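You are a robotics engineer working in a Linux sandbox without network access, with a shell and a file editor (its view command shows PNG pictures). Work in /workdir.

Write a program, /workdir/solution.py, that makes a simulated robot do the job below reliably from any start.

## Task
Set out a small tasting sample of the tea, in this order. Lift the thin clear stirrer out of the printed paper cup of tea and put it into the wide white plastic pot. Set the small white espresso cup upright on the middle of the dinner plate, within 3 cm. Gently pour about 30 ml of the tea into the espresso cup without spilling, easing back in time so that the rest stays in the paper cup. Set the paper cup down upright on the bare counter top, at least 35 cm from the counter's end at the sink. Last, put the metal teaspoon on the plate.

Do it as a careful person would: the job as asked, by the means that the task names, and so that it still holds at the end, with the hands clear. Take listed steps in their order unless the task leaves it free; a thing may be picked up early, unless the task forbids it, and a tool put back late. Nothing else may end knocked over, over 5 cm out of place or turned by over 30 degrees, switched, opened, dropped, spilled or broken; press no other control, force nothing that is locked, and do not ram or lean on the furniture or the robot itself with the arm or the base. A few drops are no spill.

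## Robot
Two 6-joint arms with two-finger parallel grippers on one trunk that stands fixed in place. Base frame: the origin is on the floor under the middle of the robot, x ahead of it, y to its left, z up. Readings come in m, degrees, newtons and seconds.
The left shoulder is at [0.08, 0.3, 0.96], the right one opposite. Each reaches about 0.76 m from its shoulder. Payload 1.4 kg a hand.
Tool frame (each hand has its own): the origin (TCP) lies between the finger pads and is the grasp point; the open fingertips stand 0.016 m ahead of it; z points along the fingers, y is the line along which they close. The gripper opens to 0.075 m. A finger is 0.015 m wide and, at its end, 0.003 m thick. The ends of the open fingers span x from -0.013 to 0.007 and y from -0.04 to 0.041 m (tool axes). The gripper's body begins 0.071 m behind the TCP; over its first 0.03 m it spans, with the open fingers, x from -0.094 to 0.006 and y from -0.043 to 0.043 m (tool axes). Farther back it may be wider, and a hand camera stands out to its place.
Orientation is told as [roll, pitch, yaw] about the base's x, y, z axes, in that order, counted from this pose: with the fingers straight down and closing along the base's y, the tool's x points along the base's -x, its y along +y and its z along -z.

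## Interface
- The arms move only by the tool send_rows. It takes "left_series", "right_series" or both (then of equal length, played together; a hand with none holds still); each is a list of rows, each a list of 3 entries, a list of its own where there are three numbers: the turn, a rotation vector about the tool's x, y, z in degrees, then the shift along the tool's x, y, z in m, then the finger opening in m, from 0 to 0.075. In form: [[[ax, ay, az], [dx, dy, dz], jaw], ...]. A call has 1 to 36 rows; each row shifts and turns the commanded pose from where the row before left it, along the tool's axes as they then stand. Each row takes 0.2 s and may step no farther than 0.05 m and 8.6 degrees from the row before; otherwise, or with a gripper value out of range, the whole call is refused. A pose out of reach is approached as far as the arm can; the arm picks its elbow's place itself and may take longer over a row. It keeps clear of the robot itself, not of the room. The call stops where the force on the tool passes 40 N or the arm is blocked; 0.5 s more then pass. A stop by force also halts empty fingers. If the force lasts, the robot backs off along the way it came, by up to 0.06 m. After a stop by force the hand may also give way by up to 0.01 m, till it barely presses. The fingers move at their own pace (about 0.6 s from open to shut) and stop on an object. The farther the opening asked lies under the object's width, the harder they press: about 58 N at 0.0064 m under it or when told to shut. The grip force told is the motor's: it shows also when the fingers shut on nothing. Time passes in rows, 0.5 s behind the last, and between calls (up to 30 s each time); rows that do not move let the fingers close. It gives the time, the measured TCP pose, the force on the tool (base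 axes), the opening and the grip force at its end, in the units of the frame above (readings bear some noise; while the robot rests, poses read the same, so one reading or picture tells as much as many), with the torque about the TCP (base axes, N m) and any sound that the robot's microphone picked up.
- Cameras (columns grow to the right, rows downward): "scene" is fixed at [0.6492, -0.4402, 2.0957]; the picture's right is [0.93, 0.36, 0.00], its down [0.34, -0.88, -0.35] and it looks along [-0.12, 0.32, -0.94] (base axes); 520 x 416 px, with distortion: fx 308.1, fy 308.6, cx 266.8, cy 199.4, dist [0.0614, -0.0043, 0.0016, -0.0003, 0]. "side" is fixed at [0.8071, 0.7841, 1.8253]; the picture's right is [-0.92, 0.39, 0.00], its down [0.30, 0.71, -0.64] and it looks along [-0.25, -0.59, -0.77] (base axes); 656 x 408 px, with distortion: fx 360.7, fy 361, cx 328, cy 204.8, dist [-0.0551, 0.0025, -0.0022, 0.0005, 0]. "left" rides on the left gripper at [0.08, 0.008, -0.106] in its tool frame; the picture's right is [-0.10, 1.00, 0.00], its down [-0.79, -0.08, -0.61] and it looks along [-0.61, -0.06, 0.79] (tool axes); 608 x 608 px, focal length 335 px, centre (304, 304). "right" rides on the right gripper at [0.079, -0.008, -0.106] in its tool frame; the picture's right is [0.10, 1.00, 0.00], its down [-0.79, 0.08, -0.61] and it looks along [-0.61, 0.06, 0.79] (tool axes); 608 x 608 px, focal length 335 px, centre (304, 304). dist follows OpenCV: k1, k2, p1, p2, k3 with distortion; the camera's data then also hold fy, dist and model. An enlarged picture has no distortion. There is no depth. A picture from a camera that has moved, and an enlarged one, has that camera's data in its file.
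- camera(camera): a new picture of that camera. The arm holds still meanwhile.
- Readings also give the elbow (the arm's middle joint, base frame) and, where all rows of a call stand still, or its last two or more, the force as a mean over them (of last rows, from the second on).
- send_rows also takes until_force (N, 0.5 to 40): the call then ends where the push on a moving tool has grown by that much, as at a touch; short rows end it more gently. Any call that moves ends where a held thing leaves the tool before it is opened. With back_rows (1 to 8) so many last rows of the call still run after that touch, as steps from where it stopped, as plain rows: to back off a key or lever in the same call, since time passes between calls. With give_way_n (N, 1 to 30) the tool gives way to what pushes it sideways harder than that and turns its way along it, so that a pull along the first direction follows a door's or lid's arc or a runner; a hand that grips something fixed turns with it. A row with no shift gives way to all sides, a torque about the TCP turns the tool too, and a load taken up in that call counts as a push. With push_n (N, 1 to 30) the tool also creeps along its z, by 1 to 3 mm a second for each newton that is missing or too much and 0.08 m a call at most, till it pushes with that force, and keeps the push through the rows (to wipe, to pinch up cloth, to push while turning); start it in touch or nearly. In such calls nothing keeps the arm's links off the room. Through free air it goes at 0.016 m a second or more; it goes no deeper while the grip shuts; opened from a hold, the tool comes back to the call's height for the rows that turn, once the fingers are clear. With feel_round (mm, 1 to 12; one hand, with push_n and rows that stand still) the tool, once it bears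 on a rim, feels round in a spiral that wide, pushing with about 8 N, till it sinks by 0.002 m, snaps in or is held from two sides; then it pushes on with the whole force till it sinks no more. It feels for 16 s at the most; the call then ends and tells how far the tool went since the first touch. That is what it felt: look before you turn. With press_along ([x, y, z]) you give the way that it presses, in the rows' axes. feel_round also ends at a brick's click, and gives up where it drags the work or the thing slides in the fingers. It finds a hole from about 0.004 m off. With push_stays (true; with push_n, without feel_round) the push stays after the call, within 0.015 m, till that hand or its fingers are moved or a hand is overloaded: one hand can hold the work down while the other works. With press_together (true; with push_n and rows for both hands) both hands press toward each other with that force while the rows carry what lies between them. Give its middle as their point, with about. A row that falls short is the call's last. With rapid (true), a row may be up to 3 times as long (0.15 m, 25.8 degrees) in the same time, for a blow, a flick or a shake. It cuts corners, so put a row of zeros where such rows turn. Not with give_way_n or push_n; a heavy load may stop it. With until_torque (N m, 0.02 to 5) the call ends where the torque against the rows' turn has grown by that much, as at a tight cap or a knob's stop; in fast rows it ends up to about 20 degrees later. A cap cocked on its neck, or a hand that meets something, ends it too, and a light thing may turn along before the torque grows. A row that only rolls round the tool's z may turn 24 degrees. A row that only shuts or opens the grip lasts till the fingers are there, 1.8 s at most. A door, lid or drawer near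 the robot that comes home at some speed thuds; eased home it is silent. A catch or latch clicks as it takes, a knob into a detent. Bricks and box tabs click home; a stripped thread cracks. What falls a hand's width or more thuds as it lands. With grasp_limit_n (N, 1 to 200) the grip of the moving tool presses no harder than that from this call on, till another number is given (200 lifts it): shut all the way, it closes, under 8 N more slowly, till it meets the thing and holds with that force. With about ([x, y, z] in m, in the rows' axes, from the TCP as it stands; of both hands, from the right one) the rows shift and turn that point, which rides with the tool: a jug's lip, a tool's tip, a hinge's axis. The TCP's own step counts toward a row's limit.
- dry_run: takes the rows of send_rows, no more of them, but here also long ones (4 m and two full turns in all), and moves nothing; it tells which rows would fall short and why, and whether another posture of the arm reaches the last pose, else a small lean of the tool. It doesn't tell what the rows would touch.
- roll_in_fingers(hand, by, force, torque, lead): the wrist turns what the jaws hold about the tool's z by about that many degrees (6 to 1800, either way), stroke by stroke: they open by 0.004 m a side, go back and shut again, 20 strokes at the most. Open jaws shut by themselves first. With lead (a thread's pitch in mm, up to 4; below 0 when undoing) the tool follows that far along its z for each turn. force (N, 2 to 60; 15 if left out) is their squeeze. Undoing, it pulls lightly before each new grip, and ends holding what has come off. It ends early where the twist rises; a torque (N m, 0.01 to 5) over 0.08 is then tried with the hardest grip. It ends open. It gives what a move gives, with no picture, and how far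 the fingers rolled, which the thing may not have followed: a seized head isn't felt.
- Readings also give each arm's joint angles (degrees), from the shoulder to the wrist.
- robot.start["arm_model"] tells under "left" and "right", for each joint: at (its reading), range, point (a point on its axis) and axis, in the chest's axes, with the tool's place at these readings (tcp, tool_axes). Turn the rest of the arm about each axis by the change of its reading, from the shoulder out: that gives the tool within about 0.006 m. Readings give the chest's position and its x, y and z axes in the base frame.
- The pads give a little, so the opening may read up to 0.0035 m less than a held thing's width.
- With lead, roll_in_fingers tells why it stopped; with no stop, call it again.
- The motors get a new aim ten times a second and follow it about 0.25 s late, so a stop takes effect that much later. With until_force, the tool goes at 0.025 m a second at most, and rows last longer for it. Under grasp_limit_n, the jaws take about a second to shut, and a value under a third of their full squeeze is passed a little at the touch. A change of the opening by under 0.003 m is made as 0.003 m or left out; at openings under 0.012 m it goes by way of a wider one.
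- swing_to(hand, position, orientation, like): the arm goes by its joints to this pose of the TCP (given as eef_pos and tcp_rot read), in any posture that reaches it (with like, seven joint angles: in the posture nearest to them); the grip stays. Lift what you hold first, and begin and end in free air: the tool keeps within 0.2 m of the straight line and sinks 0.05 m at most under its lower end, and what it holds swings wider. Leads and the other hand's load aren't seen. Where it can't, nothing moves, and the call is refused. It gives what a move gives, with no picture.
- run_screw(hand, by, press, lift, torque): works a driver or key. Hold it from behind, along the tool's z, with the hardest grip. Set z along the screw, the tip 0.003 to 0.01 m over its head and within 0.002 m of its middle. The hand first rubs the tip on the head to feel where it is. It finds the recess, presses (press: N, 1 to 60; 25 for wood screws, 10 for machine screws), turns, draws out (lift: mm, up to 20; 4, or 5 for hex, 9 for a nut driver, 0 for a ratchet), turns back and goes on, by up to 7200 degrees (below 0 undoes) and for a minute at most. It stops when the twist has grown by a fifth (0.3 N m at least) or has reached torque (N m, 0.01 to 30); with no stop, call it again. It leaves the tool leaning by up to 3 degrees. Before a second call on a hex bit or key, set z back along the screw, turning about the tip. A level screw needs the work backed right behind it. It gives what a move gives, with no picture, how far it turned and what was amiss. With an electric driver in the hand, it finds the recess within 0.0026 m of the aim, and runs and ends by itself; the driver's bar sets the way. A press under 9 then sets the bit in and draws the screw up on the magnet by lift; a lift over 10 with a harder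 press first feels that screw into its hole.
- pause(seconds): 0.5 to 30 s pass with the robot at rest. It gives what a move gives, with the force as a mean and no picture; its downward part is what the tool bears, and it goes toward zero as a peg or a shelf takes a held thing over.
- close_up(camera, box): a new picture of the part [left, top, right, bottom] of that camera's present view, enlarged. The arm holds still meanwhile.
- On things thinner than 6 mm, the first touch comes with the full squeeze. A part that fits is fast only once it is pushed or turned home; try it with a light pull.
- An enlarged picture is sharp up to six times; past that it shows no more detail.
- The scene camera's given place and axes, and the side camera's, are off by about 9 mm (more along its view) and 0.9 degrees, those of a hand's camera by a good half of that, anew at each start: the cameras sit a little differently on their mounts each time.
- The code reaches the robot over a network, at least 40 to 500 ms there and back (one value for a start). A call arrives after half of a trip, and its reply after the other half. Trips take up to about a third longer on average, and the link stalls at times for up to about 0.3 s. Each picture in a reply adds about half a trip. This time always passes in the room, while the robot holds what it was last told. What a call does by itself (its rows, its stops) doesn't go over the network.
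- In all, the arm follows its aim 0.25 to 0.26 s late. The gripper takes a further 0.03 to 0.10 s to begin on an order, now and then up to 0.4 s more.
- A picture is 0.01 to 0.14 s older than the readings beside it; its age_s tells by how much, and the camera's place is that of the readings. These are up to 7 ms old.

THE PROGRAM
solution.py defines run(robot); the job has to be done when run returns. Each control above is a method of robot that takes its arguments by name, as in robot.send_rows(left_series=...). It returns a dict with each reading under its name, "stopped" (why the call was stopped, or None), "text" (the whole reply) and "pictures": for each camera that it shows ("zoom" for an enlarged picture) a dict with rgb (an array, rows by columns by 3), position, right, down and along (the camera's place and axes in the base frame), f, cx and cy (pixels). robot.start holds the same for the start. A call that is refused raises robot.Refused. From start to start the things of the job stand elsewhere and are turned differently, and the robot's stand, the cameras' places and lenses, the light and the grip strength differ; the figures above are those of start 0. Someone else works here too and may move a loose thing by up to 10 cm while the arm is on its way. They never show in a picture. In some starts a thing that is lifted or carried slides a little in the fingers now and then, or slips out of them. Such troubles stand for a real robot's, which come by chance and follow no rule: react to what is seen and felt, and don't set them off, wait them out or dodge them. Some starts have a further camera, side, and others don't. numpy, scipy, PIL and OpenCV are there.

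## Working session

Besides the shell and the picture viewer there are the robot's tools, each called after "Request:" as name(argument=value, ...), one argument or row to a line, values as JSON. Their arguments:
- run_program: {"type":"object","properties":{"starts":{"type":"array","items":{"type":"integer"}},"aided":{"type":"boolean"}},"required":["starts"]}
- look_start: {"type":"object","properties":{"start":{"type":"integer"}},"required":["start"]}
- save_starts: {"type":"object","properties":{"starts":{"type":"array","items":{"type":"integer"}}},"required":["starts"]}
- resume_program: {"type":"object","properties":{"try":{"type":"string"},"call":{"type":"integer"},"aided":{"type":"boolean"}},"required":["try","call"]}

Start 0 reads:
time_s: 0.0
left_eef_pos: [0.3978, 0.2988, 0.8864]
left_tcp_rot: [-0.4, -0.3, -0.3]
left_contact_force: [0.8, 0.4, -0.2]
left_ft_torque: [-0.04, -0.02, 0.02]
left_gripper_width: 0.075
left_gripper_force: 0.1
left_joint angles: [0.1, 26.5, 0.0, 93.2, 59.9, 89.6, -0.2]
left_elbow: [0.1981, 0.3, 1.1961]
right_eef_pos: [0.1944, -0.6225, 0.8864]
right_tcp_rot: [-0.8, 0.1, -0.2]
right_contact_force: [0.0, 0.3, 0.3]
right_ft_torque: [-0.01, -0.01, -0.02]
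right_gripper_width: 0.075
right_gripper_force: 0.1
right_joint angles: [-60.8, 23.5, 0.0, 97.6, 58.3, 90.5, -60.7]
right_elbow: [0.1211, -0.409, 1.2021]
chest position: [0.0, -0.0001, 0.96]
chest axes: [[1.0, 0.0, 0.0], [0.0, 1.0, 0.0], [0.0, 0.0, 1.0]]
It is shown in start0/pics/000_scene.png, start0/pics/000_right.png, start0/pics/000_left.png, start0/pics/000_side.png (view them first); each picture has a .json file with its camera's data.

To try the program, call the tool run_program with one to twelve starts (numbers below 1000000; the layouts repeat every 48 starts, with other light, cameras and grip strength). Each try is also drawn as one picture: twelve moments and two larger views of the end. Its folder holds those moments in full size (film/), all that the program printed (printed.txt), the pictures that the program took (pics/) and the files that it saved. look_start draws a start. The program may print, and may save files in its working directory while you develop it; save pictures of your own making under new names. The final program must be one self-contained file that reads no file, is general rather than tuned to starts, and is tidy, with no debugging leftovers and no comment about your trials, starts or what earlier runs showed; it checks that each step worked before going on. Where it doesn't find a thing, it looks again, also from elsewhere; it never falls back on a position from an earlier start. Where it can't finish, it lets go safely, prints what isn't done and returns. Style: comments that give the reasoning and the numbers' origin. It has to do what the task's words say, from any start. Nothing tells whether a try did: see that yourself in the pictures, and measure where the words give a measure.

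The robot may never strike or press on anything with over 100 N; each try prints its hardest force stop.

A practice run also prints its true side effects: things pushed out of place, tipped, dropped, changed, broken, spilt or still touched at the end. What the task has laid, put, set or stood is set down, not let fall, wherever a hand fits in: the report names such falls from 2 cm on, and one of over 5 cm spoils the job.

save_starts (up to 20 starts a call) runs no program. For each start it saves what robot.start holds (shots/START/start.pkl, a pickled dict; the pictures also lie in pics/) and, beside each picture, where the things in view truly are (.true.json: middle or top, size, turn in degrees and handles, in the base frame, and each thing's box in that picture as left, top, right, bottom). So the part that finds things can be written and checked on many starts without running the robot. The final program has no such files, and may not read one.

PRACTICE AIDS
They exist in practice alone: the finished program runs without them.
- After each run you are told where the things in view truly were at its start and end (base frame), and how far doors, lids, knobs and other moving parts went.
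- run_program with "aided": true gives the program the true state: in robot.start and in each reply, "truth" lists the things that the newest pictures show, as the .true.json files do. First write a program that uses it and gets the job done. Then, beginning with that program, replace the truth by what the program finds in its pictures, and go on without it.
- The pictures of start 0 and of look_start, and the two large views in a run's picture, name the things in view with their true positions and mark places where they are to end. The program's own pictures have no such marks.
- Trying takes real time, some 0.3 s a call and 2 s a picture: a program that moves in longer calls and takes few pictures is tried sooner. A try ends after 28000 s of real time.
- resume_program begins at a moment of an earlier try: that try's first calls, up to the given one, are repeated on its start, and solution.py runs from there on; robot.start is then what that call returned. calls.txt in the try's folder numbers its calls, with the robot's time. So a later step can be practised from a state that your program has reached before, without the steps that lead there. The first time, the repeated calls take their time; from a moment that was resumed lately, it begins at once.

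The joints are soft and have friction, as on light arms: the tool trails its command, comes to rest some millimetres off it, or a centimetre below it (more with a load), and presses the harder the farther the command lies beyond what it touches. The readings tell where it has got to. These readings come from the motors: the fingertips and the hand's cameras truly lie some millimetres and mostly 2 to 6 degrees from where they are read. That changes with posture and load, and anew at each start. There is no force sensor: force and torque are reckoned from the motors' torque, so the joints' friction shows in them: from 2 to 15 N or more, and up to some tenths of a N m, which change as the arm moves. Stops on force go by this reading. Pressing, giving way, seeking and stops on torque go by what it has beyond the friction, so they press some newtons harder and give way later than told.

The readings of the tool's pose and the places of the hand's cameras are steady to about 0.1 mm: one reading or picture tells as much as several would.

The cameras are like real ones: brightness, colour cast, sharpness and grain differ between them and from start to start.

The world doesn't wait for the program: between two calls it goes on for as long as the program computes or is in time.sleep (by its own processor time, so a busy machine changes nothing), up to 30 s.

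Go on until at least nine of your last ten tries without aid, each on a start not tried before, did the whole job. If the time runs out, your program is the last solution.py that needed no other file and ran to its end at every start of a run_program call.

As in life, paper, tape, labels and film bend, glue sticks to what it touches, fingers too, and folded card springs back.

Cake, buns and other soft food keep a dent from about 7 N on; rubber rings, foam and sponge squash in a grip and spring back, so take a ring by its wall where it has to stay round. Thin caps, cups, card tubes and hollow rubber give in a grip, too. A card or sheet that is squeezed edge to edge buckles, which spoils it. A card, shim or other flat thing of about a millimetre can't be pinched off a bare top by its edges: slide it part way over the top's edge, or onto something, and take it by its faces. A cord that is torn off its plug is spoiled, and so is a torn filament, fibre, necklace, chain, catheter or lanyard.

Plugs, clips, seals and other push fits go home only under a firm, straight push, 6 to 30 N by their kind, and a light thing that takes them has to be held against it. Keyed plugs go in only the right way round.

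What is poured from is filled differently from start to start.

```bash
cd /workdir; ls -laR . | head -50; cat start0/pics/*.json; nproc; free -g; python3 -V
```

```text
.:
total 16
drwxr-xr-x  4 agent agent 4096 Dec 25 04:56 .
drwxr-xr-x 22 root  root  4096 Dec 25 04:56 ..
drwxr-xr-x  2 agent agent 4096 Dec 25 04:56 pics
drwxr-xr-x  3 agent agent 4096 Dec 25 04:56 start0

./pics:
total 8
drwxr-xr-x 2 agent agent 4096 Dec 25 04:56 .
drwxr-xr-x 4 agent agent 4096 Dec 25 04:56 ..

./start0:
total 12
drwxr-xr-x 3 agent agent 4096 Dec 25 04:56 .
drwxr-xr-x 4 agent agent 4096 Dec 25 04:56 ..
drwxr-xr-x 2 agent agent 4096 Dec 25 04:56 pics

./start0/pics:
total 1696
drwxr-xr-x 2 agent agent   4096 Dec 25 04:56 .
drwxr-xr-x 3 agent agent   4096 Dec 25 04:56 ..
-rw-r--r-- 1 agent agent    195 Jan  1  1970 000_left.json
-rw-r--r-- 1 agent agent 473244 Jan  1  1970 000_left.png
-rw-r--r-- 1 agent agent    199 Jan  1  1970 000_right.json
-rw-r--r-- 1 agent agent 459922 Jan  1  1970 000_right.png
-rw-r--r-- 1 agent agent    273 Jan  1  1970 000_scene.json
-rw-r--r-- 1 agent agent 384114 Jan  1  1970 000_scene.png
-rw-r--r-- 1 agent agent    277 Jan  1  1970 000_side.json
-rw-r--r-- 1 agent agent 385814 Jan  1  1970 000_side.png
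{"position": [0.3177, 0.307, 0.992], "right": [0.1033, 0.9947, -0.0048], "down": [0.783, -0.0784, 0.617], "along": [0.6133, -0.0676, -0.787], "f": 335.3, "cx": 304.0, "cy": 304.0, "age_s": 0.036}{"position": [0.1148, -0.628, 0.9942], "right": [-0.0943, 0.9954, -0.0121], "down": [0.7887, 0.0821, 0.6092], "along": [0.6074, 0.0478, -0.7929], "f": 335.3, "cx": 304.0, "cy": 304.0, "age_s": 0.027}{"position": [0.6492, -0.4402, 2.0957], "right": [0.934, 0.3573, 0.0], "down": [0.3351, -0.876, -0.347], "along": [-0.124, 0.3241, -0.9379], "f": 308.1, "cx": 266.8, "cy": 199.4, "fy": 308.6, "dist": [0.0614, -0.0043, 0.0016, -0.0003, 0], "model": "radial", "age_s": 0.054}{"position": [0.8071, 0.7841, 1.8253], "right": [-0.9226, 0.3857, 0.0], "down": [0.2971, 0.7107, -0.6376], "along": [-0.2459, -0.5883, -0.7703], "f": 360.7, "cx": 328.0, "cy": 204.8, "fy": 361.0, "dist": [-0.0551, 0.0025, -0.0022, 0.0005, 0], "model": "radial", "age_s": 0.039}2
               total        used        free      shared  buff/cache   available
Mem:               3           0           3           0           0           3
Swap:              0           0           0
Python 3.13.15
```

View /workdir/start0/pics/000_scene.png

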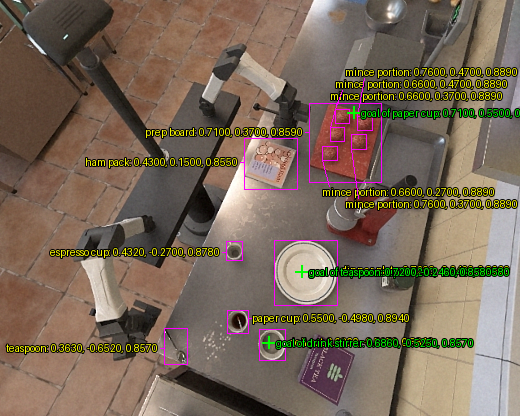

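View /workdir/start0/pics/000_right.png

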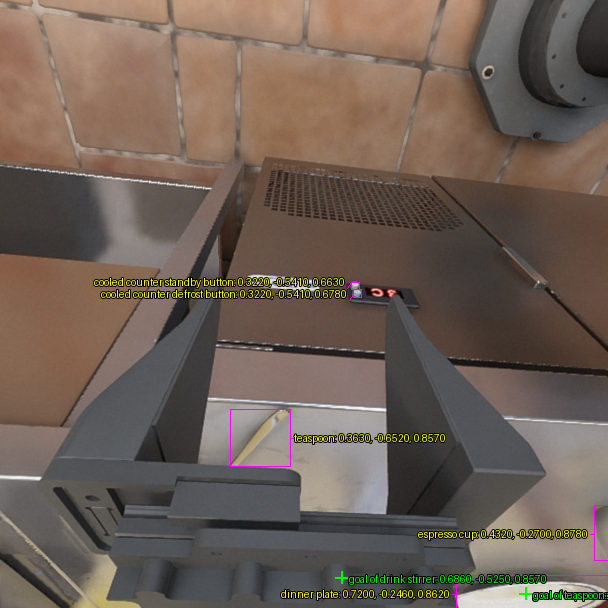

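View /workdir/start0/pics/000_left.png

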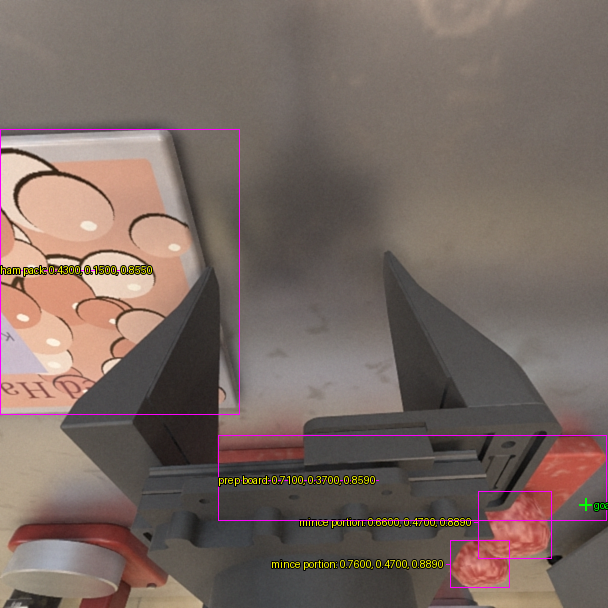

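View /workdir/start0/pics/000_side.png

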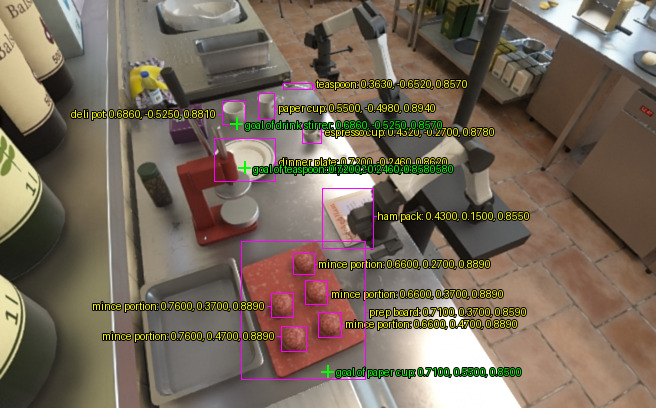

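Request:
save_starts(
  starts=[0,1,2,3,4,5,6,7,8,9,10,11,12,13,14,15,16,17,18,19],
)

```text
shots/0: start.pkl, pics/000_scene.true.json, pics/000_right.true.json, pics/000_left.true.json, pics/000_side.true.json
shots/1: start.pkl, pics/000_scene.true.json, pics/000_right.true.json, pics/000_left.true.json, pics/000_side.true.json
start 2: the simulator could not run this start; take another
shots/3: start.pkl, pics/000_scene.true.json, pics/000_right.true.json, pics/000_left.true.json, pics/000_side.true.json
shots/4: start.pkl, pics/000_scene.true.json, pics/000_right.true.json, pics/000_left.true.json, pics/000_side.true.json
shots/5: start.pkl, pics/000_scene.true.json, pics/000_right.true.json, pics/000_left.true.json, pics/000_side.true.json
shots/6: start.pkl, pics/000_scene.true.json, pics/000_right.true.json, pics/000_left.true.json, pics/000_side.true.json
shots/7: start.pkl, pics/000_scene.true.json, pics/000_right.true.json, pics/000_left.true.json, pics/000_side.true.json
shots/8: start.pkl, pics/000_scene.true.json, pics/000_right.true.json, pics/000_left.true.json, pics/000_side.true.json
shots/9: start.pkl, pics/000_scene.true.json, pics/000_right.true.json, pics/000_left.true.json, pics/000_side.true.json
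shots/10: start.pkl, pics/000_scene.true.json, pics/000_right.true.json, pics/000_left.true.json, pics/000_side.true.json
shots/11: start.pkl, pics/000_scene.true.json, pics/000_right.true.json, pics/000_left.true.json, pics/000_side.true.json
shots/12: start.pkl, pics/000_scene.true.json, pics/000_right.true.json, pics/000_left.true.json, pics/000_side.true.json
shots/13: start.pkl, pics/000_scene.true.json, pics/000_right.true.json, pics/000_left.true.json, pics/000_side.true.json
shots/14: start.pkl, pics/000_scene.true.json, pics/000_right.true.json, pics/000_left.true.json, pics/000_side.true.json
shots/15: start.pkl, pics/000_scene.true.json, pics/000_right.true.json, pics/000_left.true.json, pics/000_side.true.json
shots/16: start.pkl, pics/000_scene.true.json, pics/000_right.true.json, pics/000_left.true.json, pics/000_side.true.json
shots/17: start.pkl, pics/000_scene.true.json, pics/000_right.true.json, pics/000_left.true.json, pics/000_side.true.json
shots/18: start.pkl, pics/000_scene.true.json, pics/000_right.true.json, pics/000_left.true.json, pics/000_side.true.json
shots/19: start.pkl, pics/000_scene.true.json, pics/000_right.true.json, pics/000_left.true.json, pics/000_side.true.json
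```

Request:
look_start(
  start=1,
)

```text
time_s: 0.0
left_eef_pos: [0.3963, 0.2975, 0.8857]
left_tcp_rot: [-0.4, 0.2, -0.6]
left_contact_force: [-0.7, 0.4, 0.1]
left_ft_torque: [-0.02, 0.04, -0.01]
left_gripper_width: 0.0749
left_gripper_force: 0.1
left_joint angles: [0.3, 26.7, 0.0, 93.2, 60.3, 89.6, -0.3]
left_elbow: [0.199, 0.2991, 1.1959]
right_eef_pos: [0.1965, -0.6228, 0.8815]
right_tcp_rot: [0.4, 0.1, -0.2]
right_contact_force: [0.6, 0.0, -0.7]
right_ft_torque: [0.01, -0.06, 0.01]
right_gripper_width: 0.0749
right_gripper_force: 0.0
right_joint angles: [-60.9, 25.0, 0.0, 96.7, 58.8, 89.9, -60.7]
right_elbow: [0.124, -0.415, 1.199]
chest position: [0.0001, 0.0, 0.9599]
chest axes: [[1.0, 0.0, 0.0], [0.0, 1.0, 0.0], [0.0, 0.0, 1.0]]
pictures: runs/002_start1/pics/000_scene.png, runs/002_start1/pics/000_right.png, runs/002_start1/pics/000_left.png, runs/002_start1/pics/000_side.png
```

Request:
save_starts(
  starts=[20,21,22,23,24,25,26,27,28,29,30,31,32,33,34,35,36,37,38,39],
)

```text
shots/20: start.pkl, pics/000_scene.true.json, pics/000_right.true.json, pics/000_left.true.json, pics/000_side.true.json
shots/21: start.pkl, pics/000_scene.true.json, pics/000_right.true.json, pics/000_left.true.json, pics/000_side.true.json
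shots/22: start.pkl, pics/000_scene.true.json, pics/000_right.true.json, pics/000_left.true.json, pics/000_side.true.json
shots/23: start.pkl, pics/000_scene.true.json, pics/000_right.true.json, pics/000_left.true.json, pics/000_side.true.json
shots/24: start.pkl, pics/000_scene.true.json, pics/000_right.true.json, pics/000_left.true.json, pics/000_side.true.json
shots/25: start.pkl, pics/000_scene.true.json, pics/000_right.true.json, pics/000_left.true.json, pics/000_side.true.json
shots/26: start.pkl, pics/000_scene.true.json, pics/000_right.true.json, pics/000_left.true.json, pics/000_side.true.json
shots/27: start.pkl, pics/000_scene.true.json, pics/000_right.true.json, pics/000_left.true.json, pics/000_side.true.json
shots/28: start.pkl, pics/000_scene.true.json, pics/000_right.true.json, pics/000_left.true.json, pics/000_side.true.json
shots/29: start.pkl, pics/000_scene.true.json, pics/000_right.true.json, pics/000_left.true.json, pics/000_side.true.json
shots/30: start.pkl, pics/000_scene.true.json, pics/000_right.true.json, pics/000_left.true.json, pics/000_side.true.json
shots/31: start.pkl, pics/000_scene.true.json, pics/000_right.true.json, pics/000_left.true.json, pics/000_side.true.json
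shots/32: start.pkl, pics/000_scene.true.json, pics/000_right.true.json, pics/000_left.true.json, pics/000_side.true.json
shots/33: start.pkl, pics/000_scene.true.json, pics/000_right.true.json, pics/000_left.true.json, pics/000_side.true.json
shots/34: start.pkl, pics/000_scene.true.json, pics/000_right.true.json, pics/000_left.true.json, pics/000_side.true.json
shots/35: start.pkl, pics/000_scene.true.json, pics/000_right.true.json, pics/000_left.true.json, pics/000_side.true.json
shots/36: start.pkl, pics/000_scene.true.json, pics/000_right.true.json, pics/000_left.true.json, pics/000_side.true.json
shots/37: start.pkl, pics/000_scene.true.json, pics/000_right.true.json, pics/000_left.true.json, pics/000_side.true.json
shots/38: start.pkl, pics/000_scene.true.json, pics/000_right.true.json, pics/000_left.true.json, pics/000_side.true.json
shots/39: start.pkl, pics/000_scene.true.json, pics/000_right.true.json, pics/000_left.true.json, pics/000_side.true.json
```

Request:
save_starts(
  starts=[40,41,42,43,44,45,46,47,48,49,50,51,52,53,54,55,56,57,58,59],
)

```text
shots/40: start.pkl, pics/000_scene.true.json, pics/000_right.true.json, pics/000_left.true.json, pics/000_side.true.json
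shots/41: start.pkl, pics/000_scene.true.json, pics/000_right.true.json, pics/000_left.true.json, pics/000_side.true.json
shots/42: start.pkl, pics/000_scene.true.json, pics/000_right.true.json, pics/000_left.true.json, pics/000_side.true.json
shots/43: start.pkl, pics/000_scene.true.json, pics/000_right.true.json, pics/000_left.true.json, pics/000_side.true.json
shots/44: start.pkl, pics/000_scene.true.json, pics/000_right.true.json, pics/000_left.true.json, pics/000_side.true.json
shots/45: start.pkl, pics/000_scene.true.json, pics/000_right.true.json, pics/000_left.true.json, pics/000_side.true.json
start 46: the simulator could not run this start; take another
shots/47: start.pkl, pics/000_scene.true.json, pics/000_right.true.json, pics/000_left.true.json, pics/000_side.true.json
shots/48: start.pkl, pics/000_scene.true.json, pics/000_right.true.json, pics/000_left.true.json, pics/000_side.true.json
shots/49: start.pkl, pics/000_scene.true.json, pics/000_right.true.json, pics/000_left.true.json, pics/000_side.true.json
start 50: the simulator could not run this start; take another
shots/51: start.pkl, pics/000_scene.true.json, pics/000_right.true.json, pics/000_left.true.json, pics/000_side.true.json
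shots/52: start.pkl, pics/000_scene.true.json, pics/000_right.true.json, pics/000_left.true.json, pics/000_side.true.json
shots/53: start.pkl, pics/000_scene.true.json, pics/000_right.true.json, pics/000_left.true.json, pics/000_side.true.json
shots/54: start.pkl, pics/000_scene.true.json, pics/000_right.true.json, pics/000_left.true.json, pics/000_side.true.json
shots/55: start.pkl, pics/000_scene.true.json, pics/000_right.true.json, pics/000_left.true.json, pics/000_side.true.json
shots/56: start.pkl, pics/000_scene.true.json, pics/000_right.true.json, pics/000_left.true.json, pics/000_side.true.json
shots/57: start.pkl, pics/000_scene.true.json, pics/000_right.true.json, pics/000_left.true.json, pics/000_side.true.json
start 58: the simulator could not run this start; take another
shots/59: start.pkl, pics/000_scene.true.json, pics/000_right.true.json, pics/000_left.true.json, pics/000_side.true.json
```

```bash
cd /workdir; ls shots/0/* ; cat shots/0/pics/000_scene.true.json; echo; python3 -c "
import pickle
d=pickle.load(open('shots/0/start.pkl','rb'))
for k,v in d.items():
    if k=='pictures':
        for c,p in v.items(): print(c,{a:(b if a!='rgb' else b.shape) for a,b in p.items()})
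    else: print(k,repr(v))
"; pip list 2>/dev/null
```

```text
shots/0/start.pkl

shots/0/pics:
000_left.json
000_left.png
000_left.true.json
000_right.json
000_right.png
000_right.true.json
000_scene.json
000_scene.png
000_scene.true.json
000_side.json
000_side.png
000_side.true.json
{"time_s": 0.0, "things": [{"name": "deli pot", "centre": [0.686, -0.525, 0.881], "size": [0.092, 0.088, 0.061], "yaw": 169.0, "tilt": 0, "foot_top_z": [0.85, 0.911], "box": [259, 329, 285, 360]}, {"name": "espresso cup", "centre": [0.432, -0.27, 0.878], "size": [0.082, 0.062, 0.055], "yaw": 137.0, "tilt": 0, "foot_top_z": [0.85, 0.905], "box": [226, 241, 242, 260]}, {"name": "dinner plate", "centre": [0.72, -0.246, 0.862], "size": [0.24, 0.24, 0.024], "yaw": -102.0, "tilt": 0, "foot_top_z": [0.85, 0.874], "box": [274, 240, 337, 305]}, {"name": "paper cup", "centre": [0.55, -0.498, 0.894], "size": [0.071, 0.068, 0.088], "yaw": -90.0, "tilt": 0, "foot_top_z": [0.85, 0.938], "box": [227, 310, 248, 333]}, {"name": "cooled counter top", "top": [0.71, 0.55, 0.85], "size": [1.84, 0.78], "yaw": -90.0}, {"name": "teaspoon", "centre": [0.363, -0.652, 0.857], "size": [0.14, 0.029, 0.014], "yaw": -30.0, "tilt": 0, "foot_top_z": [0.85, 0.864], "handles": [[0.346, -0.642, 0.857]], "box": [164, 328, 187, 364]}, {"name": "ham pack", "centre": [0.43, 0.15, 0.855], "size": [0.2, 0.175, 0.011], "yaw": -90.0, "tilt": 0, "foot_top_z": [0.85, 0.861], "box": [244, 138, 297, 189]}, {"name": "cooled counter defrost button", "centre": [0.322, -0.541, 0.678], "handles": [[0.319, -0.541, 0.678]], "moves": "slides", "axis": [1.0, 0.0, 0.0], "now": -0.0, "shut_open": [0.0, 0.004]}, {"name": "mince portion", "centre": [0.66, 0.27, 0.889], "size": [0.06, 0.06, 0.042], "yaw": 56.0, "tilt": 0, "foot_top_z": [0.868, 0.91],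 "box": [322, 146, 337, 160]}, {"name": "cooled counter standby button", "centre": [0.322, -0.541, 0.663], "handles": [[0.319, -0.541, 0.663]], "moves": "slides", "axis": [1.0, 0.0, 0.0], "now": -0.0, "shut_open": [0.0, 0.004]}, {"name": "mince portion", "centre": [0.66, 0.37, 0.889], "size": [0.06, 0.06, 0.042], "yaw": 67.0, "tilt": 0, "foot_top_z": [0.868, 0.91], "box": [330, 127, 344, 141]}, {"name": "mince portion", "centre": [0.66, 0.47, 0.889], "size": [0.06, 0.06, 0.042], "yaw": -174.0, "tilt": 0, "foot_top_z": [0.868, 0.91], "box": [335, 109, 349, 123]}, {"name": "prep board", "centre": [0.71, 0.37, 0.859], "size": [0.34, 0.25, 0.018], "yaw": -88.0, "tilt": 0, "foot_top_z": [0.85, 0.868], "box": [309, 103, 381, 182]}, {"name": "mince portion", "centre": [0.76, 0.37, 0.889], "size": [0.06, 0.06, 0.042], "yaw": -101.0, "tilt": 0, "foot_top_z": [0.868, 0.91], "box": [351, 134, 366, 149]}, {"name": "mince portion", "centre": [0.76, 0.47, 0.889], "size": [0.06, 0.06, 0.042], "yaw": 175.0, "tilt": 0, "foot_top_z": [0.868, 0.91], "box": [357, 116, 372, 130]}]}
stopped None
text 'time_s: 0.0\nleft_eef_pos: [0.3978, 0.2988, 0.8864]\nleft_tcp_rot: [-0.4, -0.3, -0.3]\nleft_contact_force: [0.8, 0.4, -0.2]\nleft_ft_torque: [-0.04, -0.02, 0.02]\nleft_gripper_width: 0.075\nleft_gripper_force: 0.1\nleft_joint angles: [0.1, 26.5, 0.0, 93.2, 59.9, 89.6, -0.2]\nleft_elbow: [0.1981, 0.3, 1.1961]\nright_eef_pos: [0.1944, -0.6225, 0.8864]\nright_tcp_rot: [-0.8, 0.1, -0.2]\nright_contact_force: [0.0, 0.3, 0.3]\nright_ft_torque: [-0.01, -0.01, -0.02]\nright_gripper_width: 0.075\nright_gripper_force: 0.1\nright_joint angles: [-60.8, 23.5, 0.0, 97.6, 58.3, 90.5, -60.7]\nright_elbow: [0.1211, -0.409, 1.2021]\nchest position: [0.0, -0.0001, 0.96]\nchest axes: [[1.0, 0.0, 0.0], [0.0, 1.0, 0.0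], [0.0, 0.0, 1.0]]'
time_s 0.0
left_eef_pos [0.3978, 0.2988, 0.8864]
left_tcp_rot [-0.4, -0.3, -0.3]
left_contact_force [0.8, 0.4, -0.2]
left_ft_torque [-0.04, -0.02, 0.02]
left_gripper_width 0.075
left_gripper_force 0.1
left_joint angles [0.1, 26.5, 0.0, 93.2, 59.9, 89.6, -0.2]
left_elbow [0.1981, 0.3, 1.1961]
right_eef_pos [0.1944, -0.6225, 0.8864]
right_tcp_rot [-0.8, 0.1, -0.2]
right_contact_force [0.0, 0.3, 0.3]
right_ft_torque [-0.01, -0.01, -0.02]
right_gripper_width 0.075
right_gripper_force 0.1
right_joint angles [-60.8, 23.5, 0.0, 97.6, 58.3, 90.5, -60.7]
right_elbow [0.1211, -0.409, 1.2021]
chest position [0.0, -0.0001, 0.96]
chest axes [[1.0, 0.0, 0.0], [0.0, 1.0, 0.0], [0.0, 0.0, 1.0]]
scene {'position': array([ 0.6492, -0.4402,  2.0957]), 'right': array([0.934 , 0.3573, 0.    ]), 'down': array([ 0.3351, -0.876 , -0.347 ]), 'along': array([-0.124 ,  0.3241, -0.9379]), 'f': 308.1, 'cx': 266.8, 'cy': 199.4, 'fy': 308.6, 'dist': array([ 0.0614, -0.0043,  0.0016, -0.0003,  0.    ]), 'model': 'radial', 'age_s': 0.054, 'rgb': (416, 520, 3)}
right {'position': array([ 0.1148, -0.628 ,  0.9942]), 'right': array([-0.0943,  0.9954, -0.0121]), 'down': array([0.7887, 0.0821, 0.6092]), 'along': array([ 0.6074,  0.0478, -0.7929]), 'f': 335.3, 'cx': 304.0, 'cy': 304.0, 'age_s': 0.027, 'rgb': (608, 608, 3)}
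left {'position': array([0.3177, 0.307 , 0.992 ]), 'right': array([ 0.1033,  0.9947, -0.0048]), 'down': array([ 0.783 , -0.0784,  0.617 ]), 'along': array([ 0.6133, -0.0676, -0.787 ]), 'f': 335.3, 'cx': 304.0, 'cy': 304.0, 'age_s': 0.036, 'rgb': (608, 608, 3)}
side {'position': array([0.8071, 0.7841, 1.8253]), 'right': array([-0.9226,  0.3857,  0.    ]), 'down': array([ 0.2971,  0.7107, -0.6376]), 'along': array([-0.2459, -0.5883, -0.7703]), 'f': 360.7, 'cx': 328.0, 'cy': 204.8, 'fy': 361.0, 'dist': array([-0.0551,  0.0025, -0.0022,  0.0005,  0.    ]), 'model': 'radial', 'age_s': 0.039, 'rgb': (408, 656, 3)}
arm_model {'left': {'at': [0.07, 26.51, 0.0, 93.22, 59.93, 89.61, -0.24], 'range': [[-148.0, 173.0], [-88.0, 118.0], [0.0, 0.0], [2.0, 175.0], [-88.0, 88.0], [2.0, 178.0], [-118.0, 118.0]], 'point': [[0.06, 0.3, -0.0409], [0.08, 0.2999, 0.0], [0.08, 0.2999, 0.0], [0.1978, 0.2998, 0.2362], [0.4403, 0.2995, 0.1669], [0.4803, 0.2995, 0.0931], [0.441, 0.2993, 0.0576]], 'axis': [[0.0, 0.0, -1.0], [0.0013, 1.0, 0.0], [0.0, 0.0, 0.0], [0.0013, 1.0, 0.0], [0.0013, 1.0, 0.0], [1.0, -0.0013, 0.0059], [-0.0059, 0.0068, 1.0]], 'slides': [False, False, False, False, False, False, False], 'tcp': [0.3978, 0.2986, -0.0737], 'tool_axes': [[-1.0, 0.0055, -0.006], [0.0055, 1.0, -0.0068], [0.0059, -0.0068, -1.0]]}, 'right': {'at': [-60.82, 23.49, 0.0, 97.62, 58.27, 90.48, -60.66], 'range': [[-148.0, 173.0], [-88.0, 118.0], [0.0, 0.0], [2.0, 175.0], [-88.0, 88.0], [2.0, 178.0], [-118.0, 118.0]], 'point': [[0.06, -0.3, -0.0409], [0.0698, -0.3175, 0.0], [0.0698, -0.3175, 0.0], [0.1211, -0.4093, 0.2421], [0.2384, -0.6195, 0.1669], [0.2581, -0.6547, 0.0933], [0.2387, -0.6207, 0.0576]], 'axis': [[0.0, 0.0, 1.0], [0.8731, 0.4875, 0.0], [0.0, 0.0, 0.0], [0.8731, 0.4875, 0.0], [0.8731, 0.4875, 0.0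], [-0.4875, 0.8731, -0.0109], [-0.002, -0.0136, -0.9999]], 'slides': [False, False, False, False, False, False, False], 'tcp': [0.1945, -0.6224, -0.0733], 'tool_axes': [[-1.0, 0.0029, 0.0019], [0.0029, 0.9999, -0.0136], [-0.002, -0.0136, -0.9999]]}}
```

```bash
cd /workdir; python3 -m pip list 2>/dev/null; python3 -c "
import numpy, scipy, cv2, PIL; print(numpy.__version__, scipy.__version__, cv2.__version__, PIL.__version__)"; which gcc g++ cc; cat > tools.py <<'E'
import pickle, json, glob, os, numpy as np, cv2
def starts(): return sorted(int(p.split('/')[1]) for p in glob.glob('shots/*/start.pkl'))
def load(s): return pickle.load(open(f'shots/{s}/start.pkl','rb'))
def truth(s):
    T={}
    for f in glob.glob(f'shots/{s}/pics/*.true.json'):
        for t in json.load(open(f))['things']: T.setdefault(t['name'],t)
    return T
E
python3 -c "
from tools import *
for s in starts():
    T=truth(s); d=load(s)
    o=[f'{s:2d}']
    for n in ['paper cup','deli pot','espresso cup','dinner plate','teaspoon','drink stirrer']:
        if n in T: t=T[n]; o.append(f\"{n[:4]} {t['centre'][0]:.3f} {t['centre'][1]:.3f} {t['yaw']:5.0f}\")
        else: o.append(n[:4]+' -')
    o.append(str(T['cooled counter top']['top'])+str(T['cooled counter top']['yaw']))
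    print(' | '.join(o), list(d['pictures']))
"
python3 -c "
from tools import *
import collections
C=collections.defaultdict(list)
for s in starts():
    for n,t in truth(s).items(): C[n].append(tuple(t.get('size',())))
for n,v in C.items(): print(n,len(v),collections.Counter(v).most_common(8))
for s in starts():
    d=load(s); p=d['pictures']['scene']; print(s,p['position'],p['along'],p['f'],p['rgb'].shape,d['left_eef_pos'],d['right_eef_pos'],d['chest position'])
"
```

```text
2.3.5 1.16.1 4.12.0 12.3.0
 0 | pape 0.550 -0.498   -90 | deli 0.686 -0.525   169 | espr 0.432 -0.270   137 | dinn 0.720 -0.246  -102 | teas 0.363 -0.652   -30 | drin - | [0.71, 0.55, 0.85]-90.0 ['scene', 'right', 'left', 'side']
 1 | pape 0.550 -0.498   -90 | deli 0.702 -0.611   152 | espr 0.454 -0.311  -116 | dinn 0.678 -0.253   -90 | teas 0.391 -0.509   152 | drin 0.559 -0.505   -92 | [0.71, 0.55, 0.85]-90.0 ['scene', 'right', 'left', 'side']
 3 | pape 0.550 -0.498   -90 | deli 0.708 -0.618    76 | espr 0.420 -0.306  -171 | dinn 0.702 -0.194   156 | teas 0.534 -0.588     2 | drin 0.559 -0.505   -92 | [0.71, 0.55, 0.85]-90.0 ['scene', 'right', 'left', 'side']
 4 | pape 0.650 -0.098   -90 | deli 0.785 -0.220    73 | espr 0.469 0.066   108 | dinn 0.769 0.191   104 | teas 0.441 -0.240    59 | drin 0.659 -0.105   -92 | [0.81, 0.95, 0.85]-90.0 ['scene', 'right', 'left', 'side']
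 5 | pape 0.550 -0.448   -90 | deli 0.718 -0.570    91 | espr 0.415 -0.265    23 | dinn 0.666 -0.152     6 | teas 0.377 -0.579   113 | drin - | [0.71, 0.6, 0.85]-90.0 ['scene', 'right', 'left', 'side']
 6 | pape 0.550 -0.498   -90 | deli 0.678 -0.539    87 | espr 0.502 -0.251   146 | dinn 0.705 -0.245   172 | teas 0.440 -0.579  -127 | drin 0.559 -0.505   -92 | [0.71, 0.55, 0.85]-90.0 ['scene', 'right', 'left', 'side']
deli pot 56 [((0.092, 0.088, 0.061), 56)]
espresso cup 56 [((0.082, 0.062, 0.055), 56)]
dinner plate 56 [((0.24, 0.24, 0.024), 56)]
paper cup 56 [((0.071, 0.068, 0.088), 56)]
cooled counter top 50 [((1.84, 0.78), 50)]
teaspoon 56 [((0.14, 0.029, 0.014), 56)]
ham pack 56 [((0.2, 0.175, 0.011), 56)]
cooled counter defrost button 55 [((), 55)]
mince portion 51 [((0.06, 0.06, 0.042), 51)]
cooled counter standby button 55 [((), 55)]
prep board 51 [((0.34, 0.25, 0.018), 51)]
drink stirrer 44 [((0.006, 0.002, 0.115), 44)]
deep steel pan 22 [((0.36, 0.165, 0.12), 22)]
portion scale tare button 1 [((), 1)]
burger press ram 2 [((), 2)]
0 [ 0.6492 -0.4402  2.0957] [-0.124   0.3241 -0.9379] 308.1 (416, 520, 3) [0.3978, 0.2988, 0.8864] [0.1944, -0.6225, 0.8864] [0.0, -0.0001, 0.96]
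1 [0.3235 0.1559 2.1822] [ 0.182  -0.1202 -0.9759] 388.2 (416, 520, 3) [0.3963, 0.2975, 0.8857] [0.1965, -0.6228, 0.8815] [0.0001, 0.0, 0.9599]
3 [ 0.8441 -0.303   2.1075] [-0.1876  0.2203 -0.9572] 313.7 (416, 520, 3) [0.3978, 0.3027, 0.8867] [0.2001, -0.6212, 0.8831] [0.0, 0.0002, 0.96]
4 [ 0.6493 -0.0741  1.876 ] [-0.1236  0.146  -0.9815] 321.7 (416, 520, 3) [0.3991, 0.3009, 0.8855] [0.3969, -0.2977, 0.8842] [-0.0003, -0.0002, 0.96]
5 [ 0.5146 -0.2913  2.1498] [-0.0552  0.2483 -0.9671] 266.2 (416, 520, 3) [0.3968, 0.3029, 0.8852] [0.2117, -0.6153, 0.886] [-0.0, 0.0, 0.9602]
6 [0.2849 0.0432 2.1774] [ 0.2078  0.0203 -0.978 ] 367.9 (416, 520, 3) [0.3978, 0.2976, 0.8844] [0.2043, -0.622, 0.8816] [-0.0002, -0.0001, 0.9599]
7 [ 0.5269 -0.0652  2.0192] [-0.0961 -0.2227 -0.9701] 568.8 (416, 520, 3) [0.3979, 0.2974, 0.8871] [0.1881, -0.6263, 0.8832] [0.0001, -0.0002, 0.96]
8 [ 0.3137 -0.325   2.1259] [ 0.216   0.274  -0.9372] 357.6 (416, 520, 3) [0.3967, 0.3004, 0.8851] [0.2136, -0.6149, 0.886] [-0.0001, 0.0, 0.96]
9 [0.0391 0.0729 2.1058] [ 0.3804  0.0276 -0.9244] 370.7 (416, 520, 3) [0.3984, 0.3013, 0.8857] [0.2223, -0.6135, 0.8816] [-0.0001, -0.0001, 0.9599]
10 [0.6605 0.4251 2.1167] [-0.0811 -0.2776 -0.9573] 310.5 (416, 520, 3) [0.399, 0.2986, 0.8843] [0.2037, -0.6178, 0.8724] [-0.0, 0.0, 0.9598]
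11 [0.1908 0.2649 2.1623] [ 0.2683 -0.1348 -0.9539] 359.2 (416, 520, 3) [0.3959, 0.3006, 0.8873] [0.2256, -0.6144, 0.8911] [-0.0002, 0.0001, 0.9598]
12 [0.6066 0.0345 2.2056] [-0.0181  0.048  -0.9987] 276.7 (416, 520, 3) [0.3992, 0.297, 0.8864] [0.2363, -0.6079, 0.8835] [-0.0001, -0.0001, 0.9601]
13 [0.6313 0.0709 2.1904] [-0.1103  0.0232 -0.9936] 366.4 (416, 520, 3) [0.3983, 0.3027, 0.8849] [0.2157, -0.6174, 0.8818] [0.0002, -0.0003, 0.9599]
14 [ 0.2083 -0.0725  2.1461] [ 0.2902  0.0893 -0.9528] 368.9 (416, 520, 3) [0.3987, 0.2992, 0.8863] [0.2061, -0.6215, 0.8824] [0.0001, -0.0, 0.9599]
15 [ 0.5288 -0.324   2.1386] [-0.0205  0.2374 -0.9712] 272.2 (416, 520, 3) [0.3967, 0.3022, 0.8861] [0.1893, -0.627, 0.882] [0.0001, 0.0, 0.96]
16 [ 0.5263 -0.1742  2.1756] [ 0.0604  0.1038 -0.9928] 309.4 (416, 520, 3) [0.4005, 0.299, 0.89] [0.1898, -0.6287, 0.8912] [-0.0, 0.0001, 0.9601]
17 [0.3244 0.2452 2.1634] [ 0.1411 -0.1566 -0.9775] 373.5 (416, 520, 3) [0.397, 0.3007, 0.8861] [0.1973, -0.6257, 0.8922] [0.0, 0.0001, 0.96]
18 [0.0538 0.0268 2.1242] [ 0.3875  0.0779 -0.9186] 373.3 (416, 520, 3) [0.3994, 0.3026, 0.8868] [0.2222, -0.6113, 0.8877] [0.0, 0.0001, 0.96]
19 [0.5629 0.2079 1.9203] [-0.0501 -0.1446 -0.9882] 464.3 (416, 520, 3) [0.3973, 0.2997, 0.8848] [0.3048, -0.3006, 0.8844] [0.0001, -0.0001, 0.96]
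20 [0.8869 0.283  2.1327] [-0.3242 -0.1056 -0.9401] 380.4 (416, 520, 3) [0.3939, 0.2994, 0.8902] [0.2541, -0.598, 0.883] [-0.0001, -0.0, 0.9601]
21 [0.455  0.1801 2.2154] [ 0.04   -0.05   -0.9979] 346.6 (416, 520, 3) [0.3984, 0.3033, 0.886] [0.2496, -0.5994, 0.8873] [0.0001, -0.0001, 0.9601]
22 [0.833  0.1119 2.1506] [-0.2944 -0.0665 -0.9534] 337.6 (416, 520, 3) [0.3986, 0.2979, 0.8865] [0.1867, -0.6245, 0.8867] [-0.0001, -0.0, 0.9601]
23 [ 0.8725 -0.0154  2.1671] [-0.2263  0.0844 -0.9704] 384.9 (416, 520, 3) [0.3972, 0.3023, 0.8859] [0.2375, -0.6073, 0.8816] [-0.0001, -0.0001, 0.9601]
24 [ 0.5341 -0.1127  2.2059] [-0.0501  0.0733 -0.9961] 290.0 (416, 520, 3) [0.3971, 0.3021, 0.8854] [0.1871, -0.6244, 0.8862] [-0.0001, 0.0001, 0.9599]
25 [ 0.5921 -0.3675  2.1479] [-0.0712  0.3182 -0.9454] 306.3 (416, 520, 3) [0.3995, 0.2984, 0.8865] [0.243, -0.6039, 0.8838] [0.0, -0.0, 0.9601]
26 [ 0.8547 -0.0617  2.1299] [-0.2101  0.0737 -0.9749] 381.9 (416, 520, 3) [0.3982, 0.3005, 0.886] [0.192, -0.6262, 0.8824] [0.0001, -0.0, 0.9599]
27 [0.5714 0.1159 2.2075] [-0.0886 -0.0815 -0.9927] 313.5 (416, 520, 3) [0.399, 0.303, 0.8851] [0.1923, -0.6262, 0.8807] [0.0001, -0.0001, 0.9601]
28 [ 0.4106 -0.0314  2.2268] [ 0.1088  0.0492 -0.9928] 568.8 (416, 520, 3) [0.3999, 0.303, 0.8857] [0.3066, -0.3015, 0.8843] [0.0, -0.0001, 0.96]
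29 [ 0.6029 -0.0691  2.2185] [-0.0817  0.1112 -0.9904] 285.2 (416, 520, 3) [0.3978, 0.2997, 0.886] [0.2329, -0.6061, 0.8872] [0.0001, -0.0, 0.96]
30 [0.2318 0.021  1.9773] [ 0.2306 -0.1411 -0.9628] 510.1 (416, 520, 3) [0.3984, 0.2998, 0.8858] [0.1894, -0.6265, 0.8817] [0.0001, -0.0, 0.9598]
31 [0.1666 0.1545 2.157 ] [ 0.2276  0.0129 -0.9737] 368.9 (416, 520, 3) [0.3994, 0.297, 0.8865] [0.2326, -0.6101, 0.882] [0.0, -0.0002, 0.96]
32 [ 0.406  -0.2225  1.8174] [ 0.0987  0.3115 -0.9451] 494.5 (416, 520, 3) [0.3973, 0.3007, 0.8866] [0.3991, -0.2978, 0.8859] [0.0002, -0.0001, 0.9599]
33 [0.5834 0.1469 2.2076] [-0.0837 -0.036  -0.9958] 395.2 (416, 520, 3) [0.3966, 0.3025, 0.8854] [0.2177, -0.6176, 0.8862] [0.0, 0.0002, 0.9599]
34 [ 3.3140e-01 -1.8000e-03  2.1903e+00] [ 0.158   0.0456 -0.9864] 366.1 (416, 520, 3) [0.3938, 0.3022, 0.8915] [0.1875, -0.627, 0.882] [-0.0, 0.0003, 0.9601]
35 [0.4002 0.1202 2.1973] [ 0.1011 -0.0844 -0.9913] 399.3 (416, 520, 3) [0.3932, 0.3027, 0.8857] [0.202, -0.6192, 0.886] [0.0001, 0.0001, 0.9601]
36 [ 0.3125 -0.2008  2.0366] [ 0.1534  0.0302 -0.9877] 501.8 (416, 520, 3) [0.3969, 0.2976, 0.8847] [0.1877, -0.6273, 0.8818] [0.0, 0.0001, 0.96]
37 [ 0.2855 -0.4361  2.1111] [ 0.2327  0.2543 -0.9387] 361.7 (416, 520, 3) [0.3981, 0.2975, 0.8853] [0.1899, -0.6278, 0.8907] [-0.0001, 0.0, 0.96]
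38 [ 0.6301 -0.1633  2.0379] [-0.0752 -0.03   -0.9967] 568.8 (416, 520, 3) [0.3981, 0.2978, 0.8856] [0.2146, -0.6179, 0.8824] [-0.0001, 0.0002, 0.96]
39 [0.9236 0.019  2.1062] [-0.326   0.0221 -0.9451] 349.1 (416, 520, 3) [0.3986, 0.3029, 0.8856] [0.1928, -0.6227, 0.886] [0.0, 0.0001, 0.9601]
40 [0.3287 0.103  2.1712] [ 0.1871 -0.0536 -0.9809] 357.8 (416, 520, 3) [0.3983, 0.3024, 0.8848] [0.201, -0.6191, 0.8855] [-0.0001, 0.0001, 0.96]
41 [0.5293 0.0969 2.1939] [ 0.0188 -0.0197 -0.9996] 363.4 (416, 520, 3) [0.3977, 0.3001, 0.8859] [0.1979, -0.6226, 0.8821] [0.0001, -0.0001, 0.9601]
42 [0.3854 0.0077 2.1706] [ 0.0978  0.059  -0.9935] 334.0 (416, 520, 3) [0.3978, 0.2974, 0.8846] [0.1998, -0.6215, 0.8825] [-0.0001, 0.0001, 0.96]
43 [0.5476 0.143  2.2056] [-0.0622 -0.0097 -0.998 ] 360.3 (416, 520, 3) [0.3986, 0.3006, 0.8854] [0.2352, -0.6094, 0.8851] [0.0, -0.0002, 0.96]
44 [ 0.4471 -0.1015  2.2132] [ 0.1158  0.1143 -0.9867] 354.1 (416, 520, 3) [0.3982, 0.3007, 0.8862] [0.2169, -0.6132, 0.8869] [-0.0001, -0.0001, 0.9601]
45 [0.5538 0.1126 2.1948] [-0.0535 -0.0329 -0.998 ] 373.1 (416, 520, 3) [0.3942, 0.2988, 0.8914] [0.1954, -0.6216, 0.8866] [-0.0, 0.0002, 0.96]
47 [0.1    0.0935 2.1196] [ 0.3232 -0.0131 -0.9462] 357.5 (416, 520, 3) [0.3971, 0.2972, 0.8848] [0.1897, -0.6258, 0.8879] [0.0, 0.0002, 0.9601]
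48 [0.7029 0.0764 2.1702] [-0.17   -0.0068 -0.9854] 360.0 (416, 520, 3) [0.3976, 0.3005, 0.8855] [0.1948, -0.6223, 0.8868] [-0.0, -0.0, 0.9601]
49 [ 0.5287 -0.097   2.2001] [-2.000e-04  7.370e-02 -9.973e-01] 265.7 (416, 520, 3) [0.3967, 0.3006, 0.8864] [0.1962, -0.6222, 0.8814] [0.0, -0.0001, 0.9601]
51 [ 0.8243 -0.3064  2.1121] [-0.1755  0.2192 -0.9598] 308.5 (416, 520, 3) [0.3978, 0.3027, 0.8866] [0.2001, -0.6211, 0.8833] [0.0, -0.0001, 0.96]
52 [0.6552 0.1765 1.8646] [-0.1118 -0.1327 -0.9848] 471.6 (416, 520, 3) [0.3992, 0.3001, 0.8861] [0.3974, -0.3009, 0.8845] [-0.0, 0.0, 0.9601]
53 [0.6777 0.1062 2.1805] [-0.1887 -0.0161 -0.9819] 351.6 (416, 520, 3) [0.3965, 0.2975, 0.885] [0.2116, -0.6154, 0.8861] [0.0001, 0.0, 0.96]
54 [0.6392 0.1272 2.1905] [-0.1194 -0.0574 -0.9912] 390.0 (416, 520, 3) [0.3974, 0.2998, 0.8851] [0.2045, -0.6217, 0.8818] [0.0001, -0.0001, 0.9599]
55 [0.3118 0.0535 1.9897] [ 0.1147 -0.1985 -0.9734] 409.5 (416, 520, 3) [0.398, 0.3009, 0.8872] [0.188, -0.6261, 0.8834] [-0.0, 0.0, 0.9599]
56 [ 0.2767 -0.2977  2.1264] [ 0.2456  0.2638 -0.9328] 380.0 (416, 520, 3) [0.3972, 0.2986, 0.8855] [0.2138, -0.6147, 0.8866] [0.0, 0.0, 0.9598]
57 [0.1103 0.0808 2.1317] [ 0.3143  0.0231 -0.9491] 368.9 (416, 520, 3) [0.3982, 0.3023, 0.8864] [0.2231, -0.6132, 0.8819] [0.0001, 0.0, 0.96]
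59 [0.6071 0.0667 2.1889] [-0.1635  0.0668 -0.9843] 343.2 (416, 520, 3) [0.396, 0.2973, 0.8905] [0.2233, -0.6153, 0.8946] [-0.0001, 0.0001, 0.96]which: no gcc in (/usr/local/sbin:/usr/local/bin:/usr/sbin:/usr/bin:/sbin:/bin)
which: no g++ in (/usr/local/sbin:/usr/local/bin:/usr/sbin:/usr/bin:/sbin:/bin)
which: no cc in (/usr/local/sbin:/usr/local/bin:/usr/sbin:/usr/bin:/sbin:/bin)
Traceback (most recent call last):
  File "<string>", line 9, in <module>
    o.append(str(T['cooled counter top']['top'])+str(T['cooled counter top']['yaw']))
                 ~^^^^^^^^^^^^^^^^^^^^^^
KeyError: 'cooled counter top'
```

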